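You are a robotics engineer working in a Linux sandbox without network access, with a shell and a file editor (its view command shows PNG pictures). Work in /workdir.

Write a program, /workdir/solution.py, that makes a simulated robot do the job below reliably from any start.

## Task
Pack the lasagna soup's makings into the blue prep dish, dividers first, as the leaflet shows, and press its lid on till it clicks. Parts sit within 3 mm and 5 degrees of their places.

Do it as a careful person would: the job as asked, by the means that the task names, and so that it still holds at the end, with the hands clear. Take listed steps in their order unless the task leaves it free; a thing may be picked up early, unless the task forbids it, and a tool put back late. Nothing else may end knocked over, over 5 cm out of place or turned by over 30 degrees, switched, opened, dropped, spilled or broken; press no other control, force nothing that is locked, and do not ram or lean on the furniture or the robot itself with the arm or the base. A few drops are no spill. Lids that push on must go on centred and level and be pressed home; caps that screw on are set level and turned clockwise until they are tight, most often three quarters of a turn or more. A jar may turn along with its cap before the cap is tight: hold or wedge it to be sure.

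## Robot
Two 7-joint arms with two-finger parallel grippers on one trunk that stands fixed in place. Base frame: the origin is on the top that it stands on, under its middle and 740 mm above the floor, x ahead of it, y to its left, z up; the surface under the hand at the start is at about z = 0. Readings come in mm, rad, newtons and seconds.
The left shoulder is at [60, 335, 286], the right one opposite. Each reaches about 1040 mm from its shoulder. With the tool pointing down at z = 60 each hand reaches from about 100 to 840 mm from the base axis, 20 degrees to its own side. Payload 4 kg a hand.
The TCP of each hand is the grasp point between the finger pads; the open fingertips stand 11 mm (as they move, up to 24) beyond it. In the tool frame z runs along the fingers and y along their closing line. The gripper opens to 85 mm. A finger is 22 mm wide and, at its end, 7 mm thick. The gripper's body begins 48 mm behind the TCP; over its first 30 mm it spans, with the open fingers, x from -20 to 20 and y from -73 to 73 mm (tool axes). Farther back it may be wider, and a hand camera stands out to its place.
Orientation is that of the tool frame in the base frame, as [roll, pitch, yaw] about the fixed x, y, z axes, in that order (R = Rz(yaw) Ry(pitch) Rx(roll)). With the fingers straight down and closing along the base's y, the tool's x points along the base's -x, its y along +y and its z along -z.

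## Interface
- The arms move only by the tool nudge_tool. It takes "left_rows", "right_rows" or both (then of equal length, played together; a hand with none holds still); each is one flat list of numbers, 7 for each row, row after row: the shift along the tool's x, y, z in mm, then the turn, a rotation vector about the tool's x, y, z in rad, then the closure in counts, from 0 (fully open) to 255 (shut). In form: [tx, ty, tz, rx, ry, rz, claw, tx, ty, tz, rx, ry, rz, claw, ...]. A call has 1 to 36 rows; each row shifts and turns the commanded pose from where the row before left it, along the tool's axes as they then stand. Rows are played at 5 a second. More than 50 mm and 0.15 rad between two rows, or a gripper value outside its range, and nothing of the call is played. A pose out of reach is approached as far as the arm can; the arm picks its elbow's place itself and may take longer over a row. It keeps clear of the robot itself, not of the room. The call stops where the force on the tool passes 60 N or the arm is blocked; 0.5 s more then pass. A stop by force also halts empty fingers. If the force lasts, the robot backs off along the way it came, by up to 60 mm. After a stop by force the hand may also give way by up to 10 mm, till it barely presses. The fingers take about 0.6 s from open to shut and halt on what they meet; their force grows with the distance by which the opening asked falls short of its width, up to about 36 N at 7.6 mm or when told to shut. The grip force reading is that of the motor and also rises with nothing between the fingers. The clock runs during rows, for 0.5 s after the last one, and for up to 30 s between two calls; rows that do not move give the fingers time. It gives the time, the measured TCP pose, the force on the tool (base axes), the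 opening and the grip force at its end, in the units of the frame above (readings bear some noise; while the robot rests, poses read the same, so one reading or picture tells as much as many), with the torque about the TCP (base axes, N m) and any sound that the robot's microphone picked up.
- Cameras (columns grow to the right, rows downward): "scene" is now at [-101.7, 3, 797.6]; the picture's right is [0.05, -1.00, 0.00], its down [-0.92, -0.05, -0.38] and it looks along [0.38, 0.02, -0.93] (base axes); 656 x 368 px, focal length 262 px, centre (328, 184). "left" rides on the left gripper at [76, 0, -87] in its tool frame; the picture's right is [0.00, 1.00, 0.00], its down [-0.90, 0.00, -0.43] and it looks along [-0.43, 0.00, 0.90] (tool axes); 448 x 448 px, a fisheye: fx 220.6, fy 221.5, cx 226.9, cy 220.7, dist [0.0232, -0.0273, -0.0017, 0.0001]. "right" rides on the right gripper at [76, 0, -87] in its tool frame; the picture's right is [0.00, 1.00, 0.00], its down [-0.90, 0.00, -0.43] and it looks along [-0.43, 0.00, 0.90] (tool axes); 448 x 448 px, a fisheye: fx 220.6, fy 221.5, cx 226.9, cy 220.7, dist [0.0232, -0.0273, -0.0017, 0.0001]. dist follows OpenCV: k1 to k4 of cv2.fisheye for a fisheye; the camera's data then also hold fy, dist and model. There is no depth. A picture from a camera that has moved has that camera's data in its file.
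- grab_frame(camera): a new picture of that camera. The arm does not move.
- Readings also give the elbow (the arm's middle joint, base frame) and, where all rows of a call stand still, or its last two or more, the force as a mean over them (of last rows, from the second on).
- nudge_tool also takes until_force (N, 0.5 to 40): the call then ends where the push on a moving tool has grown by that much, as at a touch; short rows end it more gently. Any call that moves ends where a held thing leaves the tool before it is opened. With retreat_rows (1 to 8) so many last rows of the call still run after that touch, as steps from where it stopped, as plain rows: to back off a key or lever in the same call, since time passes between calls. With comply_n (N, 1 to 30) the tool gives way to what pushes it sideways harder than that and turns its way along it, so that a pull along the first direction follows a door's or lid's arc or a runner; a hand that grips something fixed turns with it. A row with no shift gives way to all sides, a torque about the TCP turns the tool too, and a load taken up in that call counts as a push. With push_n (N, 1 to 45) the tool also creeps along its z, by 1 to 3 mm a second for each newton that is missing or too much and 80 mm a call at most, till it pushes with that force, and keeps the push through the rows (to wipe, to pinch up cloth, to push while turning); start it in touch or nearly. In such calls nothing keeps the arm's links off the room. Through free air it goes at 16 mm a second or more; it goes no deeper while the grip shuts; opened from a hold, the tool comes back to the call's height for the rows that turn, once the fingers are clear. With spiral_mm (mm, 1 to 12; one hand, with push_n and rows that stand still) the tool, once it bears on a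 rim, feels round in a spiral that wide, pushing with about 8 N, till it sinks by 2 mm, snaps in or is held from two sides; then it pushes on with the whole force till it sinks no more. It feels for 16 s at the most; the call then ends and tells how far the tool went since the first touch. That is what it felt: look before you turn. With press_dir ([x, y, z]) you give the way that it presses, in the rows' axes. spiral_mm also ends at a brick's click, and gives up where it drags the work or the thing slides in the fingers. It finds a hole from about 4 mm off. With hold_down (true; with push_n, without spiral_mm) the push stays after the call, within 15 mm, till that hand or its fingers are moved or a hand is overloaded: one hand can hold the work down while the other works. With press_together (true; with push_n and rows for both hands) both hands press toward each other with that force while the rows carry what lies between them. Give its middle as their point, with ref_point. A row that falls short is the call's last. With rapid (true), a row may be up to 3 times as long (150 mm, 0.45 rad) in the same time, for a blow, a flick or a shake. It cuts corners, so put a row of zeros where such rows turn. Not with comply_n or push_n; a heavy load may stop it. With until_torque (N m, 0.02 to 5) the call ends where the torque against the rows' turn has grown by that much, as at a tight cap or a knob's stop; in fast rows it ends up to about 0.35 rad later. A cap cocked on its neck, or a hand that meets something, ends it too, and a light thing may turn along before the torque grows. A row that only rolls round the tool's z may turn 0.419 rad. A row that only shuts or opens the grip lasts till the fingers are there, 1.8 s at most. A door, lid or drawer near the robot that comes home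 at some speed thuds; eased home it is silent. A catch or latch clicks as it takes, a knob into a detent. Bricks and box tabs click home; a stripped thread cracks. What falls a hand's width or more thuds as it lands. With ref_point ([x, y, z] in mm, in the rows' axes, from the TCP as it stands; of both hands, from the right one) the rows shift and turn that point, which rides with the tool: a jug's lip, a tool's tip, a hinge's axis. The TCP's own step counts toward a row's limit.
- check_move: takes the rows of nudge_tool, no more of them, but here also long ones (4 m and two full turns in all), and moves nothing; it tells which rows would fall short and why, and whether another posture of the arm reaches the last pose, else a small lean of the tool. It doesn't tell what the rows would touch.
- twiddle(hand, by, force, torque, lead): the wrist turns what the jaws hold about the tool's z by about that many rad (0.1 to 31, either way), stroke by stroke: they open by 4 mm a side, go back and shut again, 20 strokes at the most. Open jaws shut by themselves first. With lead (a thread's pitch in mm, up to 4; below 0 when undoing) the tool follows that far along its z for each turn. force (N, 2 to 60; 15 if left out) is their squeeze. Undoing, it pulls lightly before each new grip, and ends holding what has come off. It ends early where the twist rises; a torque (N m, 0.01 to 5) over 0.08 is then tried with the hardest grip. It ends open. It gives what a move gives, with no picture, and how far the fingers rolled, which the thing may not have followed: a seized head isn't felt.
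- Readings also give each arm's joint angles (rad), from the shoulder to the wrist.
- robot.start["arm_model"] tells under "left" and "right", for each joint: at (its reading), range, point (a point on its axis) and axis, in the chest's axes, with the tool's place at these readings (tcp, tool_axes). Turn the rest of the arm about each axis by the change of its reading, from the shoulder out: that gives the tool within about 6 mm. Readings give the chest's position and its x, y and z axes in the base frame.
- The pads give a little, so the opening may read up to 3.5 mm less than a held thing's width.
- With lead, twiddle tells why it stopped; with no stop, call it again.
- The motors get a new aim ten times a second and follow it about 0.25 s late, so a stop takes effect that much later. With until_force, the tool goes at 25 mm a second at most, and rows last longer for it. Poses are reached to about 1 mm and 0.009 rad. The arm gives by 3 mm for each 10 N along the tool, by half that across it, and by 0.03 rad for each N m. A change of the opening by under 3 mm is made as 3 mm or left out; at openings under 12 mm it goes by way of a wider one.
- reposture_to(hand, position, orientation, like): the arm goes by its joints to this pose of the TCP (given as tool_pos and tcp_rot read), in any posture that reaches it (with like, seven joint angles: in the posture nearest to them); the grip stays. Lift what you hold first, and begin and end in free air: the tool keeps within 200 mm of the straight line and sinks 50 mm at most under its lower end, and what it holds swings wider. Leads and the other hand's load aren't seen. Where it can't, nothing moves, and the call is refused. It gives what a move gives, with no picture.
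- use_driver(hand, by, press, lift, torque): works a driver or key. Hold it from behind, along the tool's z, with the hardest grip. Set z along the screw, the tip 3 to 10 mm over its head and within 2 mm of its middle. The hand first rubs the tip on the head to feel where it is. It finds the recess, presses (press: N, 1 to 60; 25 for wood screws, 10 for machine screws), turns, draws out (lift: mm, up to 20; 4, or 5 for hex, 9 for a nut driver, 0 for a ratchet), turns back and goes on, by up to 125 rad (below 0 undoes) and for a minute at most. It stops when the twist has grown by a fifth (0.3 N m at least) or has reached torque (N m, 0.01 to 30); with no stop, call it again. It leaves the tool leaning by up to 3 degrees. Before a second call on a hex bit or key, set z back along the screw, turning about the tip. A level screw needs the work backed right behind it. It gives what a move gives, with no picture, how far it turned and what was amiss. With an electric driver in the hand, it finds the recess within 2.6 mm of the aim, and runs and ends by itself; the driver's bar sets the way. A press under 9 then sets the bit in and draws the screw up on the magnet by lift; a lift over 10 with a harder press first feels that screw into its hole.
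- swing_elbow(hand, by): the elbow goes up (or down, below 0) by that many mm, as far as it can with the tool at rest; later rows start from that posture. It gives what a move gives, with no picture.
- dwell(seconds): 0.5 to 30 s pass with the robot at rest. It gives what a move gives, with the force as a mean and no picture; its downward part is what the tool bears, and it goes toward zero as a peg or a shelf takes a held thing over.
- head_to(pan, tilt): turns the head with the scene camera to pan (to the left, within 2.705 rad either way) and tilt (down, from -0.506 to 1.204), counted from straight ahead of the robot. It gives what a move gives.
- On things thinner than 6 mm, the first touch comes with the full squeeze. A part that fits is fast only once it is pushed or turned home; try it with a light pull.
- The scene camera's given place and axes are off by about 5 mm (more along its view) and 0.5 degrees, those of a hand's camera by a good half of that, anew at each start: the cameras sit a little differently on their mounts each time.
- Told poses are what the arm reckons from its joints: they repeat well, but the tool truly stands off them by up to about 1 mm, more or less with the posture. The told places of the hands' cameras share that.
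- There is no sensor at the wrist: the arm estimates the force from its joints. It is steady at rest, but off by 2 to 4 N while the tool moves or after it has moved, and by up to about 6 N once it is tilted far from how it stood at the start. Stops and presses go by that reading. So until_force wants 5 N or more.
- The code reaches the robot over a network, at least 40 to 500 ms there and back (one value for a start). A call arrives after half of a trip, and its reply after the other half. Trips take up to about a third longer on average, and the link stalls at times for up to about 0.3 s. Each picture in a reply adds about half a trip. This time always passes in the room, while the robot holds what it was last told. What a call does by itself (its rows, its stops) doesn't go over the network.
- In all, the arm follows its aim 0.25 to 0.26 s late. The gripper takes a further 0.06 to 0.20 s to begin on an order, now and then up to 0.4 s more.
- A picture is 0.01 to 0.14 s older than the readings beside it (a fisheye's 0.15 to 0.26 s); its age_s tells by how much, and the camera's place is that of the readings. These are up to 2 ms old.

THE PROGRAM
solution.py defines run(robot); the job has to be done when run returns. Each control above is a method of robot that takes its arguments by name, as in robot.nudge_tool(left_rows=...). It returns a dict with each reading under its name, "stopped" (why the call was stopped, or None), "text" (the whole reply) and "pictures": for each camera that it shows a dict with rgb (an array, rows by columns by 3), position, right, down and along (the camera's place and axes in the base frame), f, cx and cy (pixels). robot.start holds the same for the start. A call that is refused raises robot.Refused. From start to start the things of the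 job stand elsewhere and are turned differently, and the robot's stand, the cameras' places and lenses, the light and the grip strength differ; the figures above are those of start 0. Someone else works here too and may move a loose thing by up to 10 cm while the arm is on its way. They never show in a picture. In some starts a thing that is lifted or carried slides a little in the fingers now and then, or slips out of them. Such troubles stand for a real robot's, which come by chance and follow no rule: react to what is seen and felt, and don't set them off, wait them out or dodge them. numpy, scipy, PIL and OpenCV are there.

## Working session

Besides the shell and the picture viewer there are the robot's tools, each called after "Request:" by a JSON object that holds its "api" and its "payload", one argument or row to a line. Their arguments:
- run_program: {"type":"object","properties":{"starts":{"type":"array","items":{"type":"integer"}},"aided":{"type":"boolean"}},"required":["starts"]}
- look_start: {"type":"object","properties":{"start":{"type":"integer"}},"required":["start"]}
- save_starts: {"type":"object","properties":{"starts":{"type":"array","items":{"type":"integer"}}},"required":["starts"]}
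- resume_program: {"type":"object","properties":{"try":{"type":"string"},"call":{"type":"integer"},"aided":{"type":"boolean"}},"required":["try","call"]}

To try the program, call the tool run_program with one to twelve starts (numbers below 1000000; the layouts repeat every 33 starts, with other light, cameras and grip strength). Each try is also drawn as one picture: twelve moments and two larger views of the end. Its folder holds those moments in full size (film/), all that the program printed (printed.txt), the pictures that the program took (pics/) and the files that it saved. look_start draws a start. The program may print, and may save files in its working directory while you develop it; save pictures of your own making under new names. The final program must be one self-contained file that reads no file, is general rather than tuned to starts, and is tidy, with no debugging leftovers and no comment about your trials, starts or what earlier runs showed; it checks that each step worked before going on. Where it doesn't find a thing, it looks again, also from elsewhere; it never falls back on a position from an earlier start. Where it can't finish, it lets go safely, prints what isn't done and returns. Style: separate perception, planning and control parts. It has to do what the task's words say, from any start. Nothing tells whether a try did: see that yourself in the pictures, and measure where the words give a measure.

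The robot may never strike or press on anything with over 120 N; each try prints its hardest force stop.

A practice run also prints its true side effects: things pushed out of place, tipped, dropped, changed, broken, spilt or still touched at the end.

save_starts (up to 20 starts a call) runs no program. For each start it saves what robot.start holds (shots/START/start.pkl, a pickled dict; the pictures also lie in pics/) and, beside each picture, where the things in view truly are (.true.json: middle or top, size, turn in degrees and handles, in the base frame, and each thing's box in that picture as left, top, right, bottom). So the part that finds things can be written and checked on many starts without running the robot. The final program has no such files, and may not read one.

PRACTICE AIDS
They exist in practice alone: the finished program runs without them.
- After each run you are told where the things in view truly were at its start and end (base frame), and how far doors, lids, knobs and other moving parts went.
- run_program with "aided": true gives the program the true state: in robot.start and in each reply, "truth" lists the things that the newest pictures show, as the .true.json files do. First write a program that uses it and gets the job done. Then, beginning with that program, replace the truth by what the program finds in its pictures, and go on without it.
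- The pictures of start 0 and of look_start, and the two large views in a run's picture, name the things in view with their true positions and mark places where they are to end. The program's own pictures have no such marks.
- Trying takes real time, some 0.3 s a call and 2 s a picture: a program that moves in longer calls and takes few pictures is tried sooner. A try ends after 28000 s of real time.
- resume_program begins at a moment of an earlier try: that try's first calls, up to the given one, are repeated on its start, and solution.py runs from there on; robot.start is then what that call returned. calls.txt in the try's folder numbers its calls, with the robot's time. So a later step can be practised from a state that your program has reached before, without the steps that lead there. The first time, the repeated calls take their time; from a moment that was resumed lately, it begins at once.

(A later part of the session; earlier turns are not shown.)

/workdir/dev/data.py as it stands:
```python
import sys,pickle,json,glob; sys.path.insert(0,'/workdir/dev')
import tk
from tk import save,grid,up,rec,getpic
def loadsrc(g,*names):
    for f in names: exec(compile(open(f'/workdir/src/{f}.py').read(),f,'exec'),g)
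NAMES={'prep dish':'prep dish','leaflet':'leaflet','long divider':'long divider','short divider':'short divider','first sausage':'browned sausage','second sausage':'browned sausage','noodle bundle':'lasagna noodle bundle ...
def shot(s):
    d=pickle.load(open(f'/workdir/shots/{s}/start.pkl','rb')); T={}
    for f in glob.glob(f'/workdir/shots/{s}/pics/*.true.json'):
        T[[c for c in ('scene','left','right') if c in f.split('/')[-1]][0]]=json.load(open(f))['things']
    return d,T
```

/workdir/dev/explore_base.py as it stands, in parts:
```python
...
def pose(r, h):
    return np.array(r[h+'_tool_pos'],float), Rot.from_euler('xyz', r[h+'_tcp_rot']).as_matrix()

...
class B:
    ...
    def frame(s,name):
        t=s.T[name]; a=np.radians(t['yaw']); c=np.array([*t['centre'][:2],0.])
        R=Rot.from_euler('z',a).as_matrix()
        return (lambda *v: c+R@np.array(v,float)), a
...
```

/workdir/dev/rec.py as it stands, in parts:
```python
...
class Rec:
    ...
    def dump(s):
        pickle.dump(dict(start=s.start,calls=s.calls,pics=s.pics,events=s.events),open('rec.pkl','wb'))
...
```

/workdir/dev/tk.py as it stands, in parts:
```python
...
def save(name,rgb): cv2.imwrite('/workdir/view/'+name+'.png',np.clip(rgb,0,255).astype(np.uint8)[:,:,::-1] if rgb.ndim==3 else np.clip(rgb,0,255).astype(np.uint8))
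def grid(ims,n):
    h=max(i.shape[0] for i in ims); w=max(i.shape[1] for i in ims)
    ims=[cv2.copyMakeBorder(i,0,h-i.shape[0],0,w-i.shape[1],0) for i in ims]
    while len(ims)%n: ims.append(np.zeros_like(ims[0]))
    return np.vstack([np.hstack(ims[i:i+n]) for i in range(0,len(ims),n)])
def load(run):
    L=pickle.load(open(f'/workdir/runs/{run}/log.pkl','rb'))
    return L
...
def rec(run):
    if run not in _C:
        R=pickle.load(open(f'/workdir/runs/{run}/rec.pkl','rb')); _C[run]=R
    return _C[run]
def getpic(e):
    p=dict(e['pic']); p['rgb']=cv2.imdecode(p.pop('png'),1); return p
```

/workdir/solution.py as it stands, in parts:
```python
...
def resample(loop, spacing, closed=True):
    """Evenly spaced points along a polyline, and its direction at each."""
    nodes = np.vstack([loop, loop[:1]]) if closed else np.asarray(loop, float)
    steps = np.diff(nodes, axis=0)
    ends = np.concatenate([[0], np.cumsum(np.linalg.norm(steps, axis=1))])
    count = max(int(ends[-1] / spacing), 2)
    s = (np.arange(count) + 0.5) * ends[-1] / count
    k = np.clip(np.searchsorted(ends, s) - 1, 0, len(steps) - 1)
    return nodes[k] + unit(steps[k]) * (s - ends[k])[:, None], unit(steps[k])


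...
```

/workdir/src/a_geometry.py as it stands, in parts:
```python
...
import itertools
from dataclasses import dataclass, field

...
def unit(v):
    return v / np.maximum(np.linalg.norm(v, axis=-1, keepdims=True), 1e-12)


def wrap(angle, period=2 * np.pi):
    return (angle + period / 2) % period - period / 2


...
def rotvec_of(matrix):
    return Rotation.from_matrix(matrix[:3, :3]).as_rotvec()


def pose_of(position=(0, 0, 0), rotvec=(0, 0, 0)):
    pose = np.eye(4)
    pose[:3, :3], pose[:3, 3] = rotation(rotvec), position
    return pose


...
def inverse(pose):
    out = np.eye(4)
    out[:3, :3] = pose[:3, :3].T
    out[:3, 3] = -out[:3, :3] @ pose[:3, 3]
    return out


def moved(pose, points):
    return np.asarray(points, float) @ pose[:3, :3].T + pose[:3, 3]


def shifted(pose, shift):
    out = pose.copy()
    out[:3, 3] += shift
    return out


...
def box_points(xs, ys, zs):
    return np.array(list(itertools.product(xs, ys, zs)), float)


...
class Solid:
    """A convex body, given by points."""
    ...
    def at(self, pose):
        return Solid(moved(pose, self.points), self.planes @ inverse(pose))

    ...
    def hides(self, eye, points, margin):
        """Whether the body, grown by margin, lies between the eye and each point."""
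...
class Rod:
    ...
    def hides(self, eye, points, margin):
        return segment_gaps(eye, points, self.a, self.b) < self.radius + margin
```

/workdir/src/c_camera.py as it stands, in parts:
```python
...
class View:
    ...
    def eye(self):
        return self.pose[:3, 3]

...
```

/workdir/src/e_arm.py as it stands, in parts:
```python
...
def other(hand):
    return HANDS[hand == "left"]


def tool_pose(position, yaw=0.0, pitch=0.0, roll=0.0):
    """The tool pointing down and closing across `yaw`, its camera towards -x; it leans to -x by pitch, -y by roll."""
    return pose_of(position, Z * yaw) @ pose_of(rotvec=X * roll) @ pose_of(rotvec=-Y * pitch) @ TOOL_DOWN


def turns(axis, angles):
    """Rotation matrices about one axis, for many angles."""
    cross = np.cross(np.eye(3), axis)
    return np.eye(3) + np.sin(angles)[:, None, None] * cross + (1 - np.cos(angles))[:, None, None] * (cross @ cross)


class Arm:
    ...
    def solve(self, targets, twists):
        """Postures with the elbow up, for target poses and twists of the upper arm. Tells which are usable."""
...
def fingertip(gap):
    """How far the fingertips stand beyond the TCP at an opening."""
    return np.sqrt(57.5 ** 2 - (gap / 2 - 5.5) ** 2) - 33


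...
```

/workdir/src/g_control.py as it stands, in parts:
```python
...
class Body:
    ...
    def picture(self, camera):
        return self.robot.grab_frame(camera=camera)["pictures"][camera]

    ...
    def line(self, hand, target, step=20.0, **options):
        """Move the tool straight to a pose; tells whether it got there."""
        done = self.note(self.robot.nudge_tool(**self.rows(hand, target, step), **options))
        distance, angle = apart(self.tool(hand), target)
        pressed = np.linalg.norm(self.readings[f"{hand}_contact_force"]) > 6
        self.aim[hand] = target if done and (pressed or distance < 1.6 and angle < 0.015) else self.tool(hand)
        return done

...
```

```bash
cd /workdir/dev; cat > v2.py <<'E'
from data import *
loadsrc(globals(),'a_geometry','b_things','c_camera')
np.set_printoptions(precision=2,suppress=True,linewidth=170)
RUNS=['018_start0','018_start8']+[f'024_start{s}' for s in range(100,106)]
G={}
for run in RUNS:
    R=rec(run)
    for h in ('left','right'):
        A=[];b=[]
        for i,p in enumerate(R['pics']):
            if p['camera']!=h: continue
            r=p['readings']; T=pose_of(r[h+'_tool_pos'],Rotation.from_euler('xyz',r[h+'_tcp_rot']).as_rotvec())
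            A.append(np.hstack([T[:3,:3],np.eye(3)])); b.append(p['pic']['position']-T[:3,3]-T[:3,:3]@[76,0,-87])
            G.setdefault(int(round(r[h+'_finger_gap']/4)),[]).append(getpic(p)['rgb'].max(-1))
        if len(A)>5:
            A=np.vstack(A);b=np.hstack(b); x=np.linalg.solve(A.T@A+.01*np.eye(6),A.T@b); print(run,h,x,(A@x-b).reshape(-1,3).std(0))
ims=[]
for g in sorted(G):
    if len(G[g])>=8: print(g*4,len(G[g])); ims.append(np.percentile(G[g],85,axis=0)[220:]*2)
pickle.dump({g:np.percentile(G[g],85,axis=0) for g in G if len(G[g])>=8},open('gripmask.pkl','wb'))
save('a',grid(ims,3))
E
python v2.py
```

```text
018_start0 left [ 0.29 -0.02  0.06  0.27  1.56 -0.1 ] [0.14 0.13 0.15]
018_start0 right [ 0.32  0.02 -0.5   0.93 -0.43  0.43] [0.17 0.14 0.18]
018_start8 left [ 0.35  0.06  0.53 -1.21  0.24  0.28] [0.18 0.14 0.15]
018_start8 right [ 0.25  0.02 -0.3   0.38  0.72  0.46] [0.13 0.17 0.16]
024_start100 left [ 0.28 -0.01  0.71  0.74 -1.19  0.5 ] [0.15 0.16 0.12]
024_start101 left [ 0.27 -0.01  0.21 -0.65  1.5  -0.  ] [0.18 0.15 0.17]
024_start102 left [ 0.31 -0.02  0.23 -0.18  1.38  0.01] [0.18 0.16 0.17]
024_start103 left [ 0.33 -0.    0.17 -1.17  0.96 -0.01] [0.18 0.18 0.19]
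024_start105 left [ 0.31  0.05  0.24 -1.5  -0.54 -0.01] [0.17 0.16 0.2 ]
4 45
24 112
28 19
32 31
40 46
56 12
72 8
84 43
```

View /workdir/view/a.png

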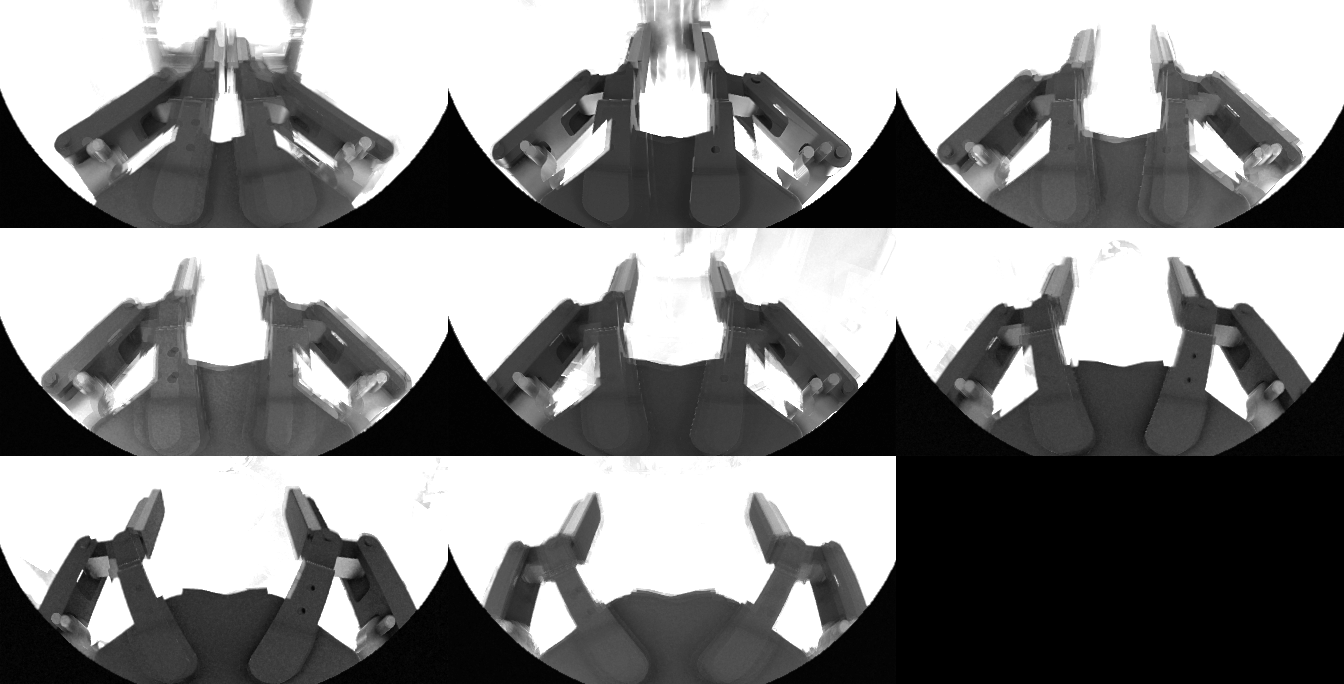

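```bash
cd /workdir; cp -r src src_old1; cat > src/c_camera.py <<'E'

# ======================================================================================================
# Perception: pictures and their tints
# ======================================================================================================

FISHEYE_FIELD = 1.02  # how far from the axis a fisheye's picture is usable
TABLE = np.array([[-120.0, -680.0], [860.0, 680.0]])  # the part of the top on which things are looked for


def ramp(value, zero, one):
    return np.clip((value - zero) / (one - zero), 0, 1)


def sample(image, uv, outside=None):
    """An image's values at pixel places, of any shape."""
    flat = uv.reshape(-1, 2).astype(np.float32)
    rows = np.pad(flat, ((0, -len(flat) % 512 + 512), (0, 0))).reshape(-1, 512, 2)
    border = cv2.BORDER_REPLICATE if outside is None else cv2.BORDER_CONSTANT
    out = cv2.remap(image, rows, None, cv2.INTER_LINEAR, borderMode=border, borderValue=outside or 0)
    return out.reshape(-1, *image.shape[2:])[:len(flat)].reshape(uv.shape[:-1] + image.shape[2:])


def redness(rgb):
    return np.log((rgb[..., 0] + 6) / (rgb[..., 1] + 6))


def yellowness(rgb):
    return np.log((rgb[..., 1] + 6) / (rgb[..., 2] + 6))


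def brightness(rgb):
    return np.log(rgb.mean(-1) + 6)


class View:
    """A picture with its camera's pose (x right, y down). Colours are scaled so that the table's grey is 128."""

    def __init__(self, picture, pose=None, robot_parts=(), tool=None):
        self.rgb = np.asarray(picture["rgb"], np.float32)
        self.focal = np.array([picture["f"], picture.get("fy", picture["f"])], float)
        self.centre = np.array([picture["cx"], picture["cy"]], float)
        self.bend = np.array([*picture["dist"][::-1], 1.0]) if picture.get("model") == "fisheye" else None
        axes = np.column_stack([picture[key] for key in ("right", "down", "along")])
        self.pose = pose_of(picture["position"], rotvec_of(axes)) if pose is None else pose
        self.tool, self.tints = tool, {}

        height, width = self.rgb.shape[:2]
        self.coarse = np.dstack(np.meshgrid(np.arange(1.0, width, 3), np.arange(1.0, height, 3)))
        rays = self.rays(self.coarse)
        self.ground = self.eye + rays * self.eye[2] / np.maximum(-rays[..., 2:], 0.05)
        usable = ~self.covered(robot_parts, 1.0)
        if self.bend is not None:
            usable &= np.linalg.norm((self.coarse - self.centre) / self.focal, axis=-1) < FISHEYE_FIELD
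        usable[[0, -1]] = usable[:, [0, -1]] = False
        self.usable = usable
        self.rgb *= 128 / self.grey()

    @property
    def eye(self):
        return self.pose[:3, 3]

    def project(self, points, pose=None):
        local = moved(inverse(self.pose if pose is None else pose), points)
        if self.bend is None:
            return self.centre + self.focal * local[..., :2] / np.maximum(local[..., 2:], 1.0)
        off = np.maximum(np.hypot(local[..., :1], local[..., 1:2]), 1e-9)
        angle = np.minimum(np.arctan2(off, local[..., 2:]), 1.5)
        return self.centre + self.focal * local[..., :2] * (angle * np.polyval(self.bend, angle ** 2) / off)

    def rays(self, uv):
        flat = (uv - self.centre) / self.focal
        depth = np.ones_like(flat[..., :1])
        if self.bend is not None:
            bent = angle = np.clip(np.linalg.norm(flat, axis=-1, keepdims=True), 1e-9, 1.3)
            for _ in range(4):
                angle = bent / np.polyval(self.bend, angle ** 2)
            depth = bent / np.tan(angle)
        return unit(np.concatenate([flat, depth], -1)) @ self.pose[:3, :3].T

    def covered(self, bodies, margin):
        """On the coarse grid of pixels, where any of the bodies is in front of the table."""
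        out = np.zeros(self.ground.shape[:2], bool)
        for body in bodies:
            out |= body.hides(self.eye, self.ground, margin)
        return out

    def grey(self):
        """The table's colour: the commonest of the dull ones."""
        on_table = ((self.ground[..., :2] > TABLE[0]) & (self.ground[..., :2] < TABLE[1])).all(-1)
        colours = sample(cv2.blur(self.rgb, (3, 3)), self.coarse[self.usable & (on_table | (on_table.mean() < 0.1))])
        tone, middle = np.column_stack([redness(colours), yellowness(colours)]), np.zeros(2)
        for radius in (0.35, 0.2, 0.1, 0.06):
            distance = np.linalg.norm(tone - middle, axis=1)
            dull = distance <= max(radius, np.percentile(distance, 10))
            middle = np.median(tone[dull], 0)
        return np.maximum(np.median(colours[dull], 0), 10)

    def sees(self, points, blockers=(), margin=1.5):
        """Which of the points lie in the picture with neither the robot nor a blocker in front of them."""
        seen = sample(self.usable.astype(np.float32), (self.project(points) - 1) / 3, 0.0) > 0.9
        for body in blockers:
            seen[seen] = ~body.hides(self.eye, points[seen], margin)
        return seen

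    def pixels(self, length):
        """About how many pixels a length on the table takes, as an odd number."""
        return int(length * self.focal[0] / (1.1 * max(self.eye[2] - 30, 60))) // 2 * 2 + 1

    def tint(self, name):
        """For each pixel, from 0 to 1, how much it looks like the named stuff."""
        if name not in self.tints:
            self.tints[name] = TINTS[name](self).astype(np.float32)
        return self.tints[name]

    @cached_property
    def tone(self):
        """Hue (degrees), saturation, and brightness against the table."""
        smooth = cv2.GaussianBlur(self.rgb, (0, 0), 0.6)
        red, yellow = redness(smooth), yellowness(smooth)
        return np.degrees(np.arctan2(yellow, red)), np.hypot(red, yellow), brightness(smooth) - np.log(134)

    def coloured(self, hue, width, dull, vivid):
        return ramp(np.abs(wrap(self.tone[0] - hue, 360)), 1.6 * width, width) * ramp(self.tone[1], dull, vivid)

    def pale(self, size, faint, clear):
        """Colourless patches, narrower than `size`, that are lighter than what lies around them."""
        light = np.log(cv2.GaussianBlur(self.rgb, (0, 0), 0.6).min(-1) + 6)
        side = max(self.pixels(size), 5)
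        lift = cv2.morphologyEx(light, cv2.MORPH_TOPHAT, np.ones((side, side), np.uint8))
        return ramp(lift, faint, clear) * ramp(self.tone[1], 0.4, 0.25) * ramp(self.tone[2], -0.7, -0.3)


TINTS = {
    "blue": lambda view: view.coloured(-133, 25, 0.08, 0.22),
    "orange": lambda view: view.coloured(48, 14, 0.45, 0.65),
    "wood": lambda view: view.coloured(48, 16, 0.15, 0.28),
    "brown": lambda view: view.coloured(38, 20, 0.15, 0.35),
    "yellow": lambda view: view.coloured(72, 10, 0.25, 0.45),
    "red": lambda view: view.coloured(2, 16, 0.3, 0.55),
    "straw": lambda view: view.coloured(84, 22, 0.06, 0.16),
    "green": lambda view: view.coloured(133, 22, 0.1, 0.3),
    "ice": lambda view: view.coloured(-155, 35, 0.03, 0.08) * ramp(view.tone[1], 0.35, 0.22) * ramp(view.tone[2], -0.5, -0.1),
    "line": lambda view: view.pale(14, 0.03, 0.18),
    "white": lambda view: view.pale(90, 0.08, 0.25),
    "paper": lambda view: ramp(view.tone[1], 0.16, 0.08) * ramp(view.tone[2], -0.15, 0.2),
    "print": lambda view: ramp(cv2.morphologyEx(view.tone[2], cv2.MORPH_BLACKHAT, np.ones((view.pixels(150),) * 2, np.uint8)), 0.15, 0.45)}

# ======================================================================================================
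# Perception: matching patterns of tints
# ======================================================================================================

UNSEEN = 0.3  # what a probe reads where the picture tells nothing


def reading(view, tint, blur, hidden):
    """A tint, smoothed over `blur` mm, and neutral where the robot or a hidden patch is."""
    image, side = view.tint(tint), view.pixels(blur)
    if tint == "line":
        image = cv2.dilate(image, np.ones((side, side), np.uint8))
    shown = cv2.resize((view.usable & ~hidden).astype(np.float32), None, fx=3, fy=3)
    shown = cv2.copyMakeBorder(shown, 0, 3, 0, 3, cv2.BORDER_CONSTANT)[:image.shape[0], :image.shape[1]]
    return UNSEEN + (cv2.blur(image, (side, side)) - UNSEEN) * shown


def scan(view, pattern, turns, area, step, hidden, count=4):
    """Slide a pattern, as (tint, points, weight) groups, over an area of the table in each of the turns (poses).

    Gives the best few (score, pose) that lie apart from each other.
    """
    pad = int(max(np.linalg.norm(points, axis=1).max() for _, points, _ in pattern) / step) + 2
    xs, ys = (np.arange(low - pad * step, high + pad * step, step) for low, high in area.T)
    plane = np.dstack(np.meshgrid(xs, ys, 0.0, indexing="ij"))
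    rows, columns = len(xs) - 2 * pad, len(ys) - 2 * pad
    images = {tint: reading(view, tint, step, hidden) for tint, _, _ in pattern}
    places = cache(lambda z: view.project(plane + Z * z).astype(np.float32))
    layer = cache(lambda tint, z: sample(images[tint], places(z), UNSEEN))

    best, which = np.full((rows, columns), -9, np.float32), np.zeros((rows, columns), int)
    for k, turn in enumerate(turns):
        score = np.zeros((rows, columns), np.float32)
        for tint, points, weight in pattern:
            total = np.zeros((rows, columns), np.float32)
            for x, y, z in np.rint(moved(turn, points) / step).astype(int):
                total += layer(tint, z * step)[pad + x:pad + x + rows, pad + y:pad + y + columns]
            score += total * (weight / len(points))
        which[score > best] = k
        best = np.maximum(best, score)
    peaks = np.argwhere(best == ndimage.maximum_filter(best, int(24 / step) | 1))
    peaks = peaks[np.argsort(-best[tuple(peaks.T)])[:count]]
    return [(float(best[i, k]), shifted(turns[which[i, k]], plane[pad + i, pad + k])) for i, k in peaks]


def polish(views, pattern, start, spread, hidden):
    """Improve a pose by drawing many around it, again and again; `spread` is for shifts and turns in its own axes."""
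    images = [{tint: reading(view, tint, 3, mask) for tint, _, _ in pattern} for view, mask in zip(views, hidden)]
    draws, mean, cover = np.random.default_rng(0), np.zeros(6), np.diag(np.square(spread))
    for _ in range(9):
        steps = np.vstack([mean, draws.multivariate_normal(mean, cover, 400)])
        turned = Rotation.from_rotvec(steps[:, 3:]).as_matrix().transpose(0, 2, 1)
        scores = sum(weight * sample(image[tint], view.project(moved(start, points @ turned + steps[:, None, :3])), UNSEEN).mean(1)
                     for view, image in zip(views, images) for tint, points, weight in pattern) / len(views)
        elite = steps[np.argsort(-scores)[:30]]
        mean, cover = elite.mean(0), 0.25 * cover + 0.9 * np.cov(elite.T)
    return float(scores[0]), start @ pose_of(steps[0, :3], steps[0, 3:])

# ======================================================================================================
# Perception: fitting outlines to edges
# ======================================================================================================


def resample(line, spacing, closed=True):
    """Evenly spaced points along a polyline, and its direction at each."""
    nodes = np.vstack([line, line[:1]]) if closed else np.asarray(line, float)
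    steps = np.diff(nodes, axis=0)
    ends = np.concatenate([[0], np.cumsum(np.linalg.norm(steps, axis=1))])
    count = max(int(ends[-1] / spacing), 1)
    s = (np.arange(count) + 0.5) * ends[-1] / count
    k = np.clip(np.searchsorted(ends, s) - 1, 0, len(steps) - 1)
    return nodes[k] + unit(steps[k]) * (s - ends[k])[:, None], unit(steps[k])


def silhouette(points, eye):
    """The outline of a convex body, counter-clockwise as the eye sees it."""
    rays = unit(points - eye)
    back = -unit(rays.mean(0))
    right = unit(np.cross(np.eye(3)[np.abs(back).argmin()], back))
    flat = rays @ np.column_stack([right, np.cross(back, right)]) / np.maximum(-rays @ back, 0.05)[:, None]
    return points[ConvexHull(flat).vertices]


@dataclass
class Stroke:
    """Points of a model's outline with its direction. Crossing it from left to right, the cue falls by `least` or more."""
    points: np.ndarray
    directions: np.ndarray
    cue: callable
    least: float
    weight: float = 1.0


def find_edges(view, pose, stroke, reach):
    """Search across a stroke, by `reach` pixels. Gives the pixels found, the normals there, and how sure each is."""
    uv = view.project(moved(pose, stroke.points))
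    along = unit(view.project(moved(pose, stroke.points + 0.5 * stroke.directions)) - uv)
    normals = np.column_stack([-along[:, 1], along[:, 0]])
    step = 0.5
    offsets = np.arange(-reach - 4, reach + 4.01, step)
    grid = uv[:, None, None] + offsets[:, None, None] * normals[:, None, None] \
        + np.array([-1.0, 0.0, 1.0])[:, None] * along[:, None, None]
    profile = sample(view.rgb, grid).mean(2)
    fall = -ndimage.gaussian_filter1d(stroke.cue(profile), 1.0 / step, axis=1, order=1) * 2.5 / step
    merit = np.minimum(fall, 3 * stroke.least + 0.3 * fall) * (np.abs(offsets) <= reach) * (1 - 0.35 * (offsets / (reach + 1)) ** 2)
    rows, k = np.arange(len(uv)), np.clip(merit.argmax(1), 8, len(offsets) - 9)
    strength = fall[rows, k] / stroke.least

    contrast = unit(profile[rows, k - 4] - profile[rows, k + 4])
    slope = -ndimage.gaussian_filter1d((profile * contrast[:, None]).sum(-1), 0.7 / step, axis=1, order=1)
    window = k[:, None] + np.arange(-3, 4)
    k = window[rows, slope[rows[:, None], window].argmax(1)]
    before, peak, after = slope[rows, k - 1], slope[rows, k], slope[rows, k + 1]
    fine = np.clip(0.5 * (before - after) / np.minimum(before - 2 * peak + after, -1e-6), -1, 1)
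    return uv + (offsets[k] + fine * step)[:, None] * normals, normals, np.clip(strength - 0.5, 0, 1) * (strength > 1)


@dataclass
class Fit:
    pose: np.ndarray
    support: float  # the share of the outline in sight that lies on edges
    seen: float  # the share of the outline that is in sight
    spread: np.ndarray  # how uncertain the shifts and turns are


def fit_outline(views, outline, start, spread, reaches, blockers=()):
    """Shift and turn a model, in its own axes and by about `spread`, till its outline lies on the pictures' edges.

    outline(eye) gives the model's strokes for an eye in the model's frame.
    """
    spread, params = np.array(spread, float) + 1e-6, np.zeros(6)

    def place(p):
        return start @ pose_of(p[:3], p[3:])

    def misses(p):
        return np.concatenate([((view.project(moved(place(p), points)) - found) * normals).sum(1)
                               for view, points, found, normals, _, _ in edges])

    for reach in reaches:
        edges, whole = [], 0.0
        for view in views:
            for stroke in outline(moved(inverse(place(params)), view.eye)):
                seen = view.sees(moved(place(params), stroke.points), blockers)
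                whole += stroke.weight * len(seen)
                if seen.any():
                    part = replace(stroke, points=stroke.points[seen], directions=stroke.directions[seen])
                    edges.append((view, part.points, *find_edges(view, place(params), part, reach), np.full(seen.sum(), stroke.weight)))
        if not edges:
            return Fit(start, 0.0, 0.0, spread)
        sure, weights = (np.concatenate([edge[k] for edge in edges]) for k in (4, 5))
        for scale in (reach, reach / 2, reach / 3, reach / 3):
            miss = misses(params)
            jac = np.column_stack([(misses(params + d) - miss) / d.sum() if size > 1e-5 else 0 * miss
                                   for d, size in zip(np.diag(spread * 1e-3), spread)])
            w = sure * weights / (1 + (miss / scale) ** 2) ** 2
            normal = jac.T @ (w[:, None] * jac) + np.diag(spread ** -2.0)
            params -= np.linalg.solve(normal, jac.T @ (w * miss) + params / spread ** 2)
    support = np.average((np.abs(misses(params)) < 1.2) & (sure > 0), weights=weights)
    return Fit(place(params), float(support), weights.sum() / whole, np.sqrt(np.diag(np.linalg.inv(normal))))
E
sed -i 's/^from dataclasses import dataclass, field/from dataclasses import dataclass, replace\nfrom functools import cache, cached_property/' src/a_geometry.py; python --version
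cat >> src/e_arm.py <<'E'


def gripper_solids(gap):
    """The parts of the gripper that its own camera sees, in the tool frame."""
    side, tip = gap / 2, fingertip(gap)
    pad = np.vstack([box_points((-11, 11), (side, side + 7), (tip - 38, tip)), box_points((-9, 9), [side + 13], (tip - 38, tip - 9))])
    inner = np.vstack([box_points((-18, 18), (side + 3, side + 16), [tip - 40]), box_points((-19, 19), (5, 20), [-85])])
    outer = np.vstack([box_points((-14, 14), (side + 8, side + 33), [tip - 43]), box_points((-19, 19), (20, 72), [-85])])
    return [Solid(points * [1, way, 1]) for points in (pad, inner, outer) for way in (1, -1)] \
        + [Solid(box_points((-30, 30), (-40, 40), (-130, -63)))]
E
cd dev; cat > v3.py <<'E'
from data import *
loadsrc(globals(),'a_geometry','b_things','c_camera','e_arm')
import time
G=pickle.load(open('gripmask.pkl','rb')); R=rec('018_start0'); p=getpic(R['pics'][3])
a=0.445; m=np.eye(4); m[:3,:3]=np.column_stack([[0,1,0],[-np.cos(a),0,-np.sin(a)],[-np.sin(a),0,np.cos(a)]]); m[:3,3]=[76.3,0,-87.3]
T=tool_pose((400,0,200)); ims=[]
for g,im in G.items():
    t=time.time(); v=View(p,T@m,[s.at(T) for s in gripper_solids(min(g*4,85))]); print(time.time()-t)
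    o=np.dstack([im*2]*3); ok=cv2.resize(v.usable.astype(np.uint8),None,fx=3,fy=3,interpolation=0)[:448,:448]>0; o[:447,:447][~ok[:447,:447],2]*=.3;o[:447,:447][~ok[:447,:447],1]*=.6; ims.append(o[220:])
save('a',grid(ims,3))
E
python v3.py
```

```text
Python 3.13.15
0.044302940368652344
0.042726993560791016
0.04227089881896973
0.03732562065124512
0.03932476043701172
0.03620600700378418
0.03552746772766113
0.03764653205871582
```

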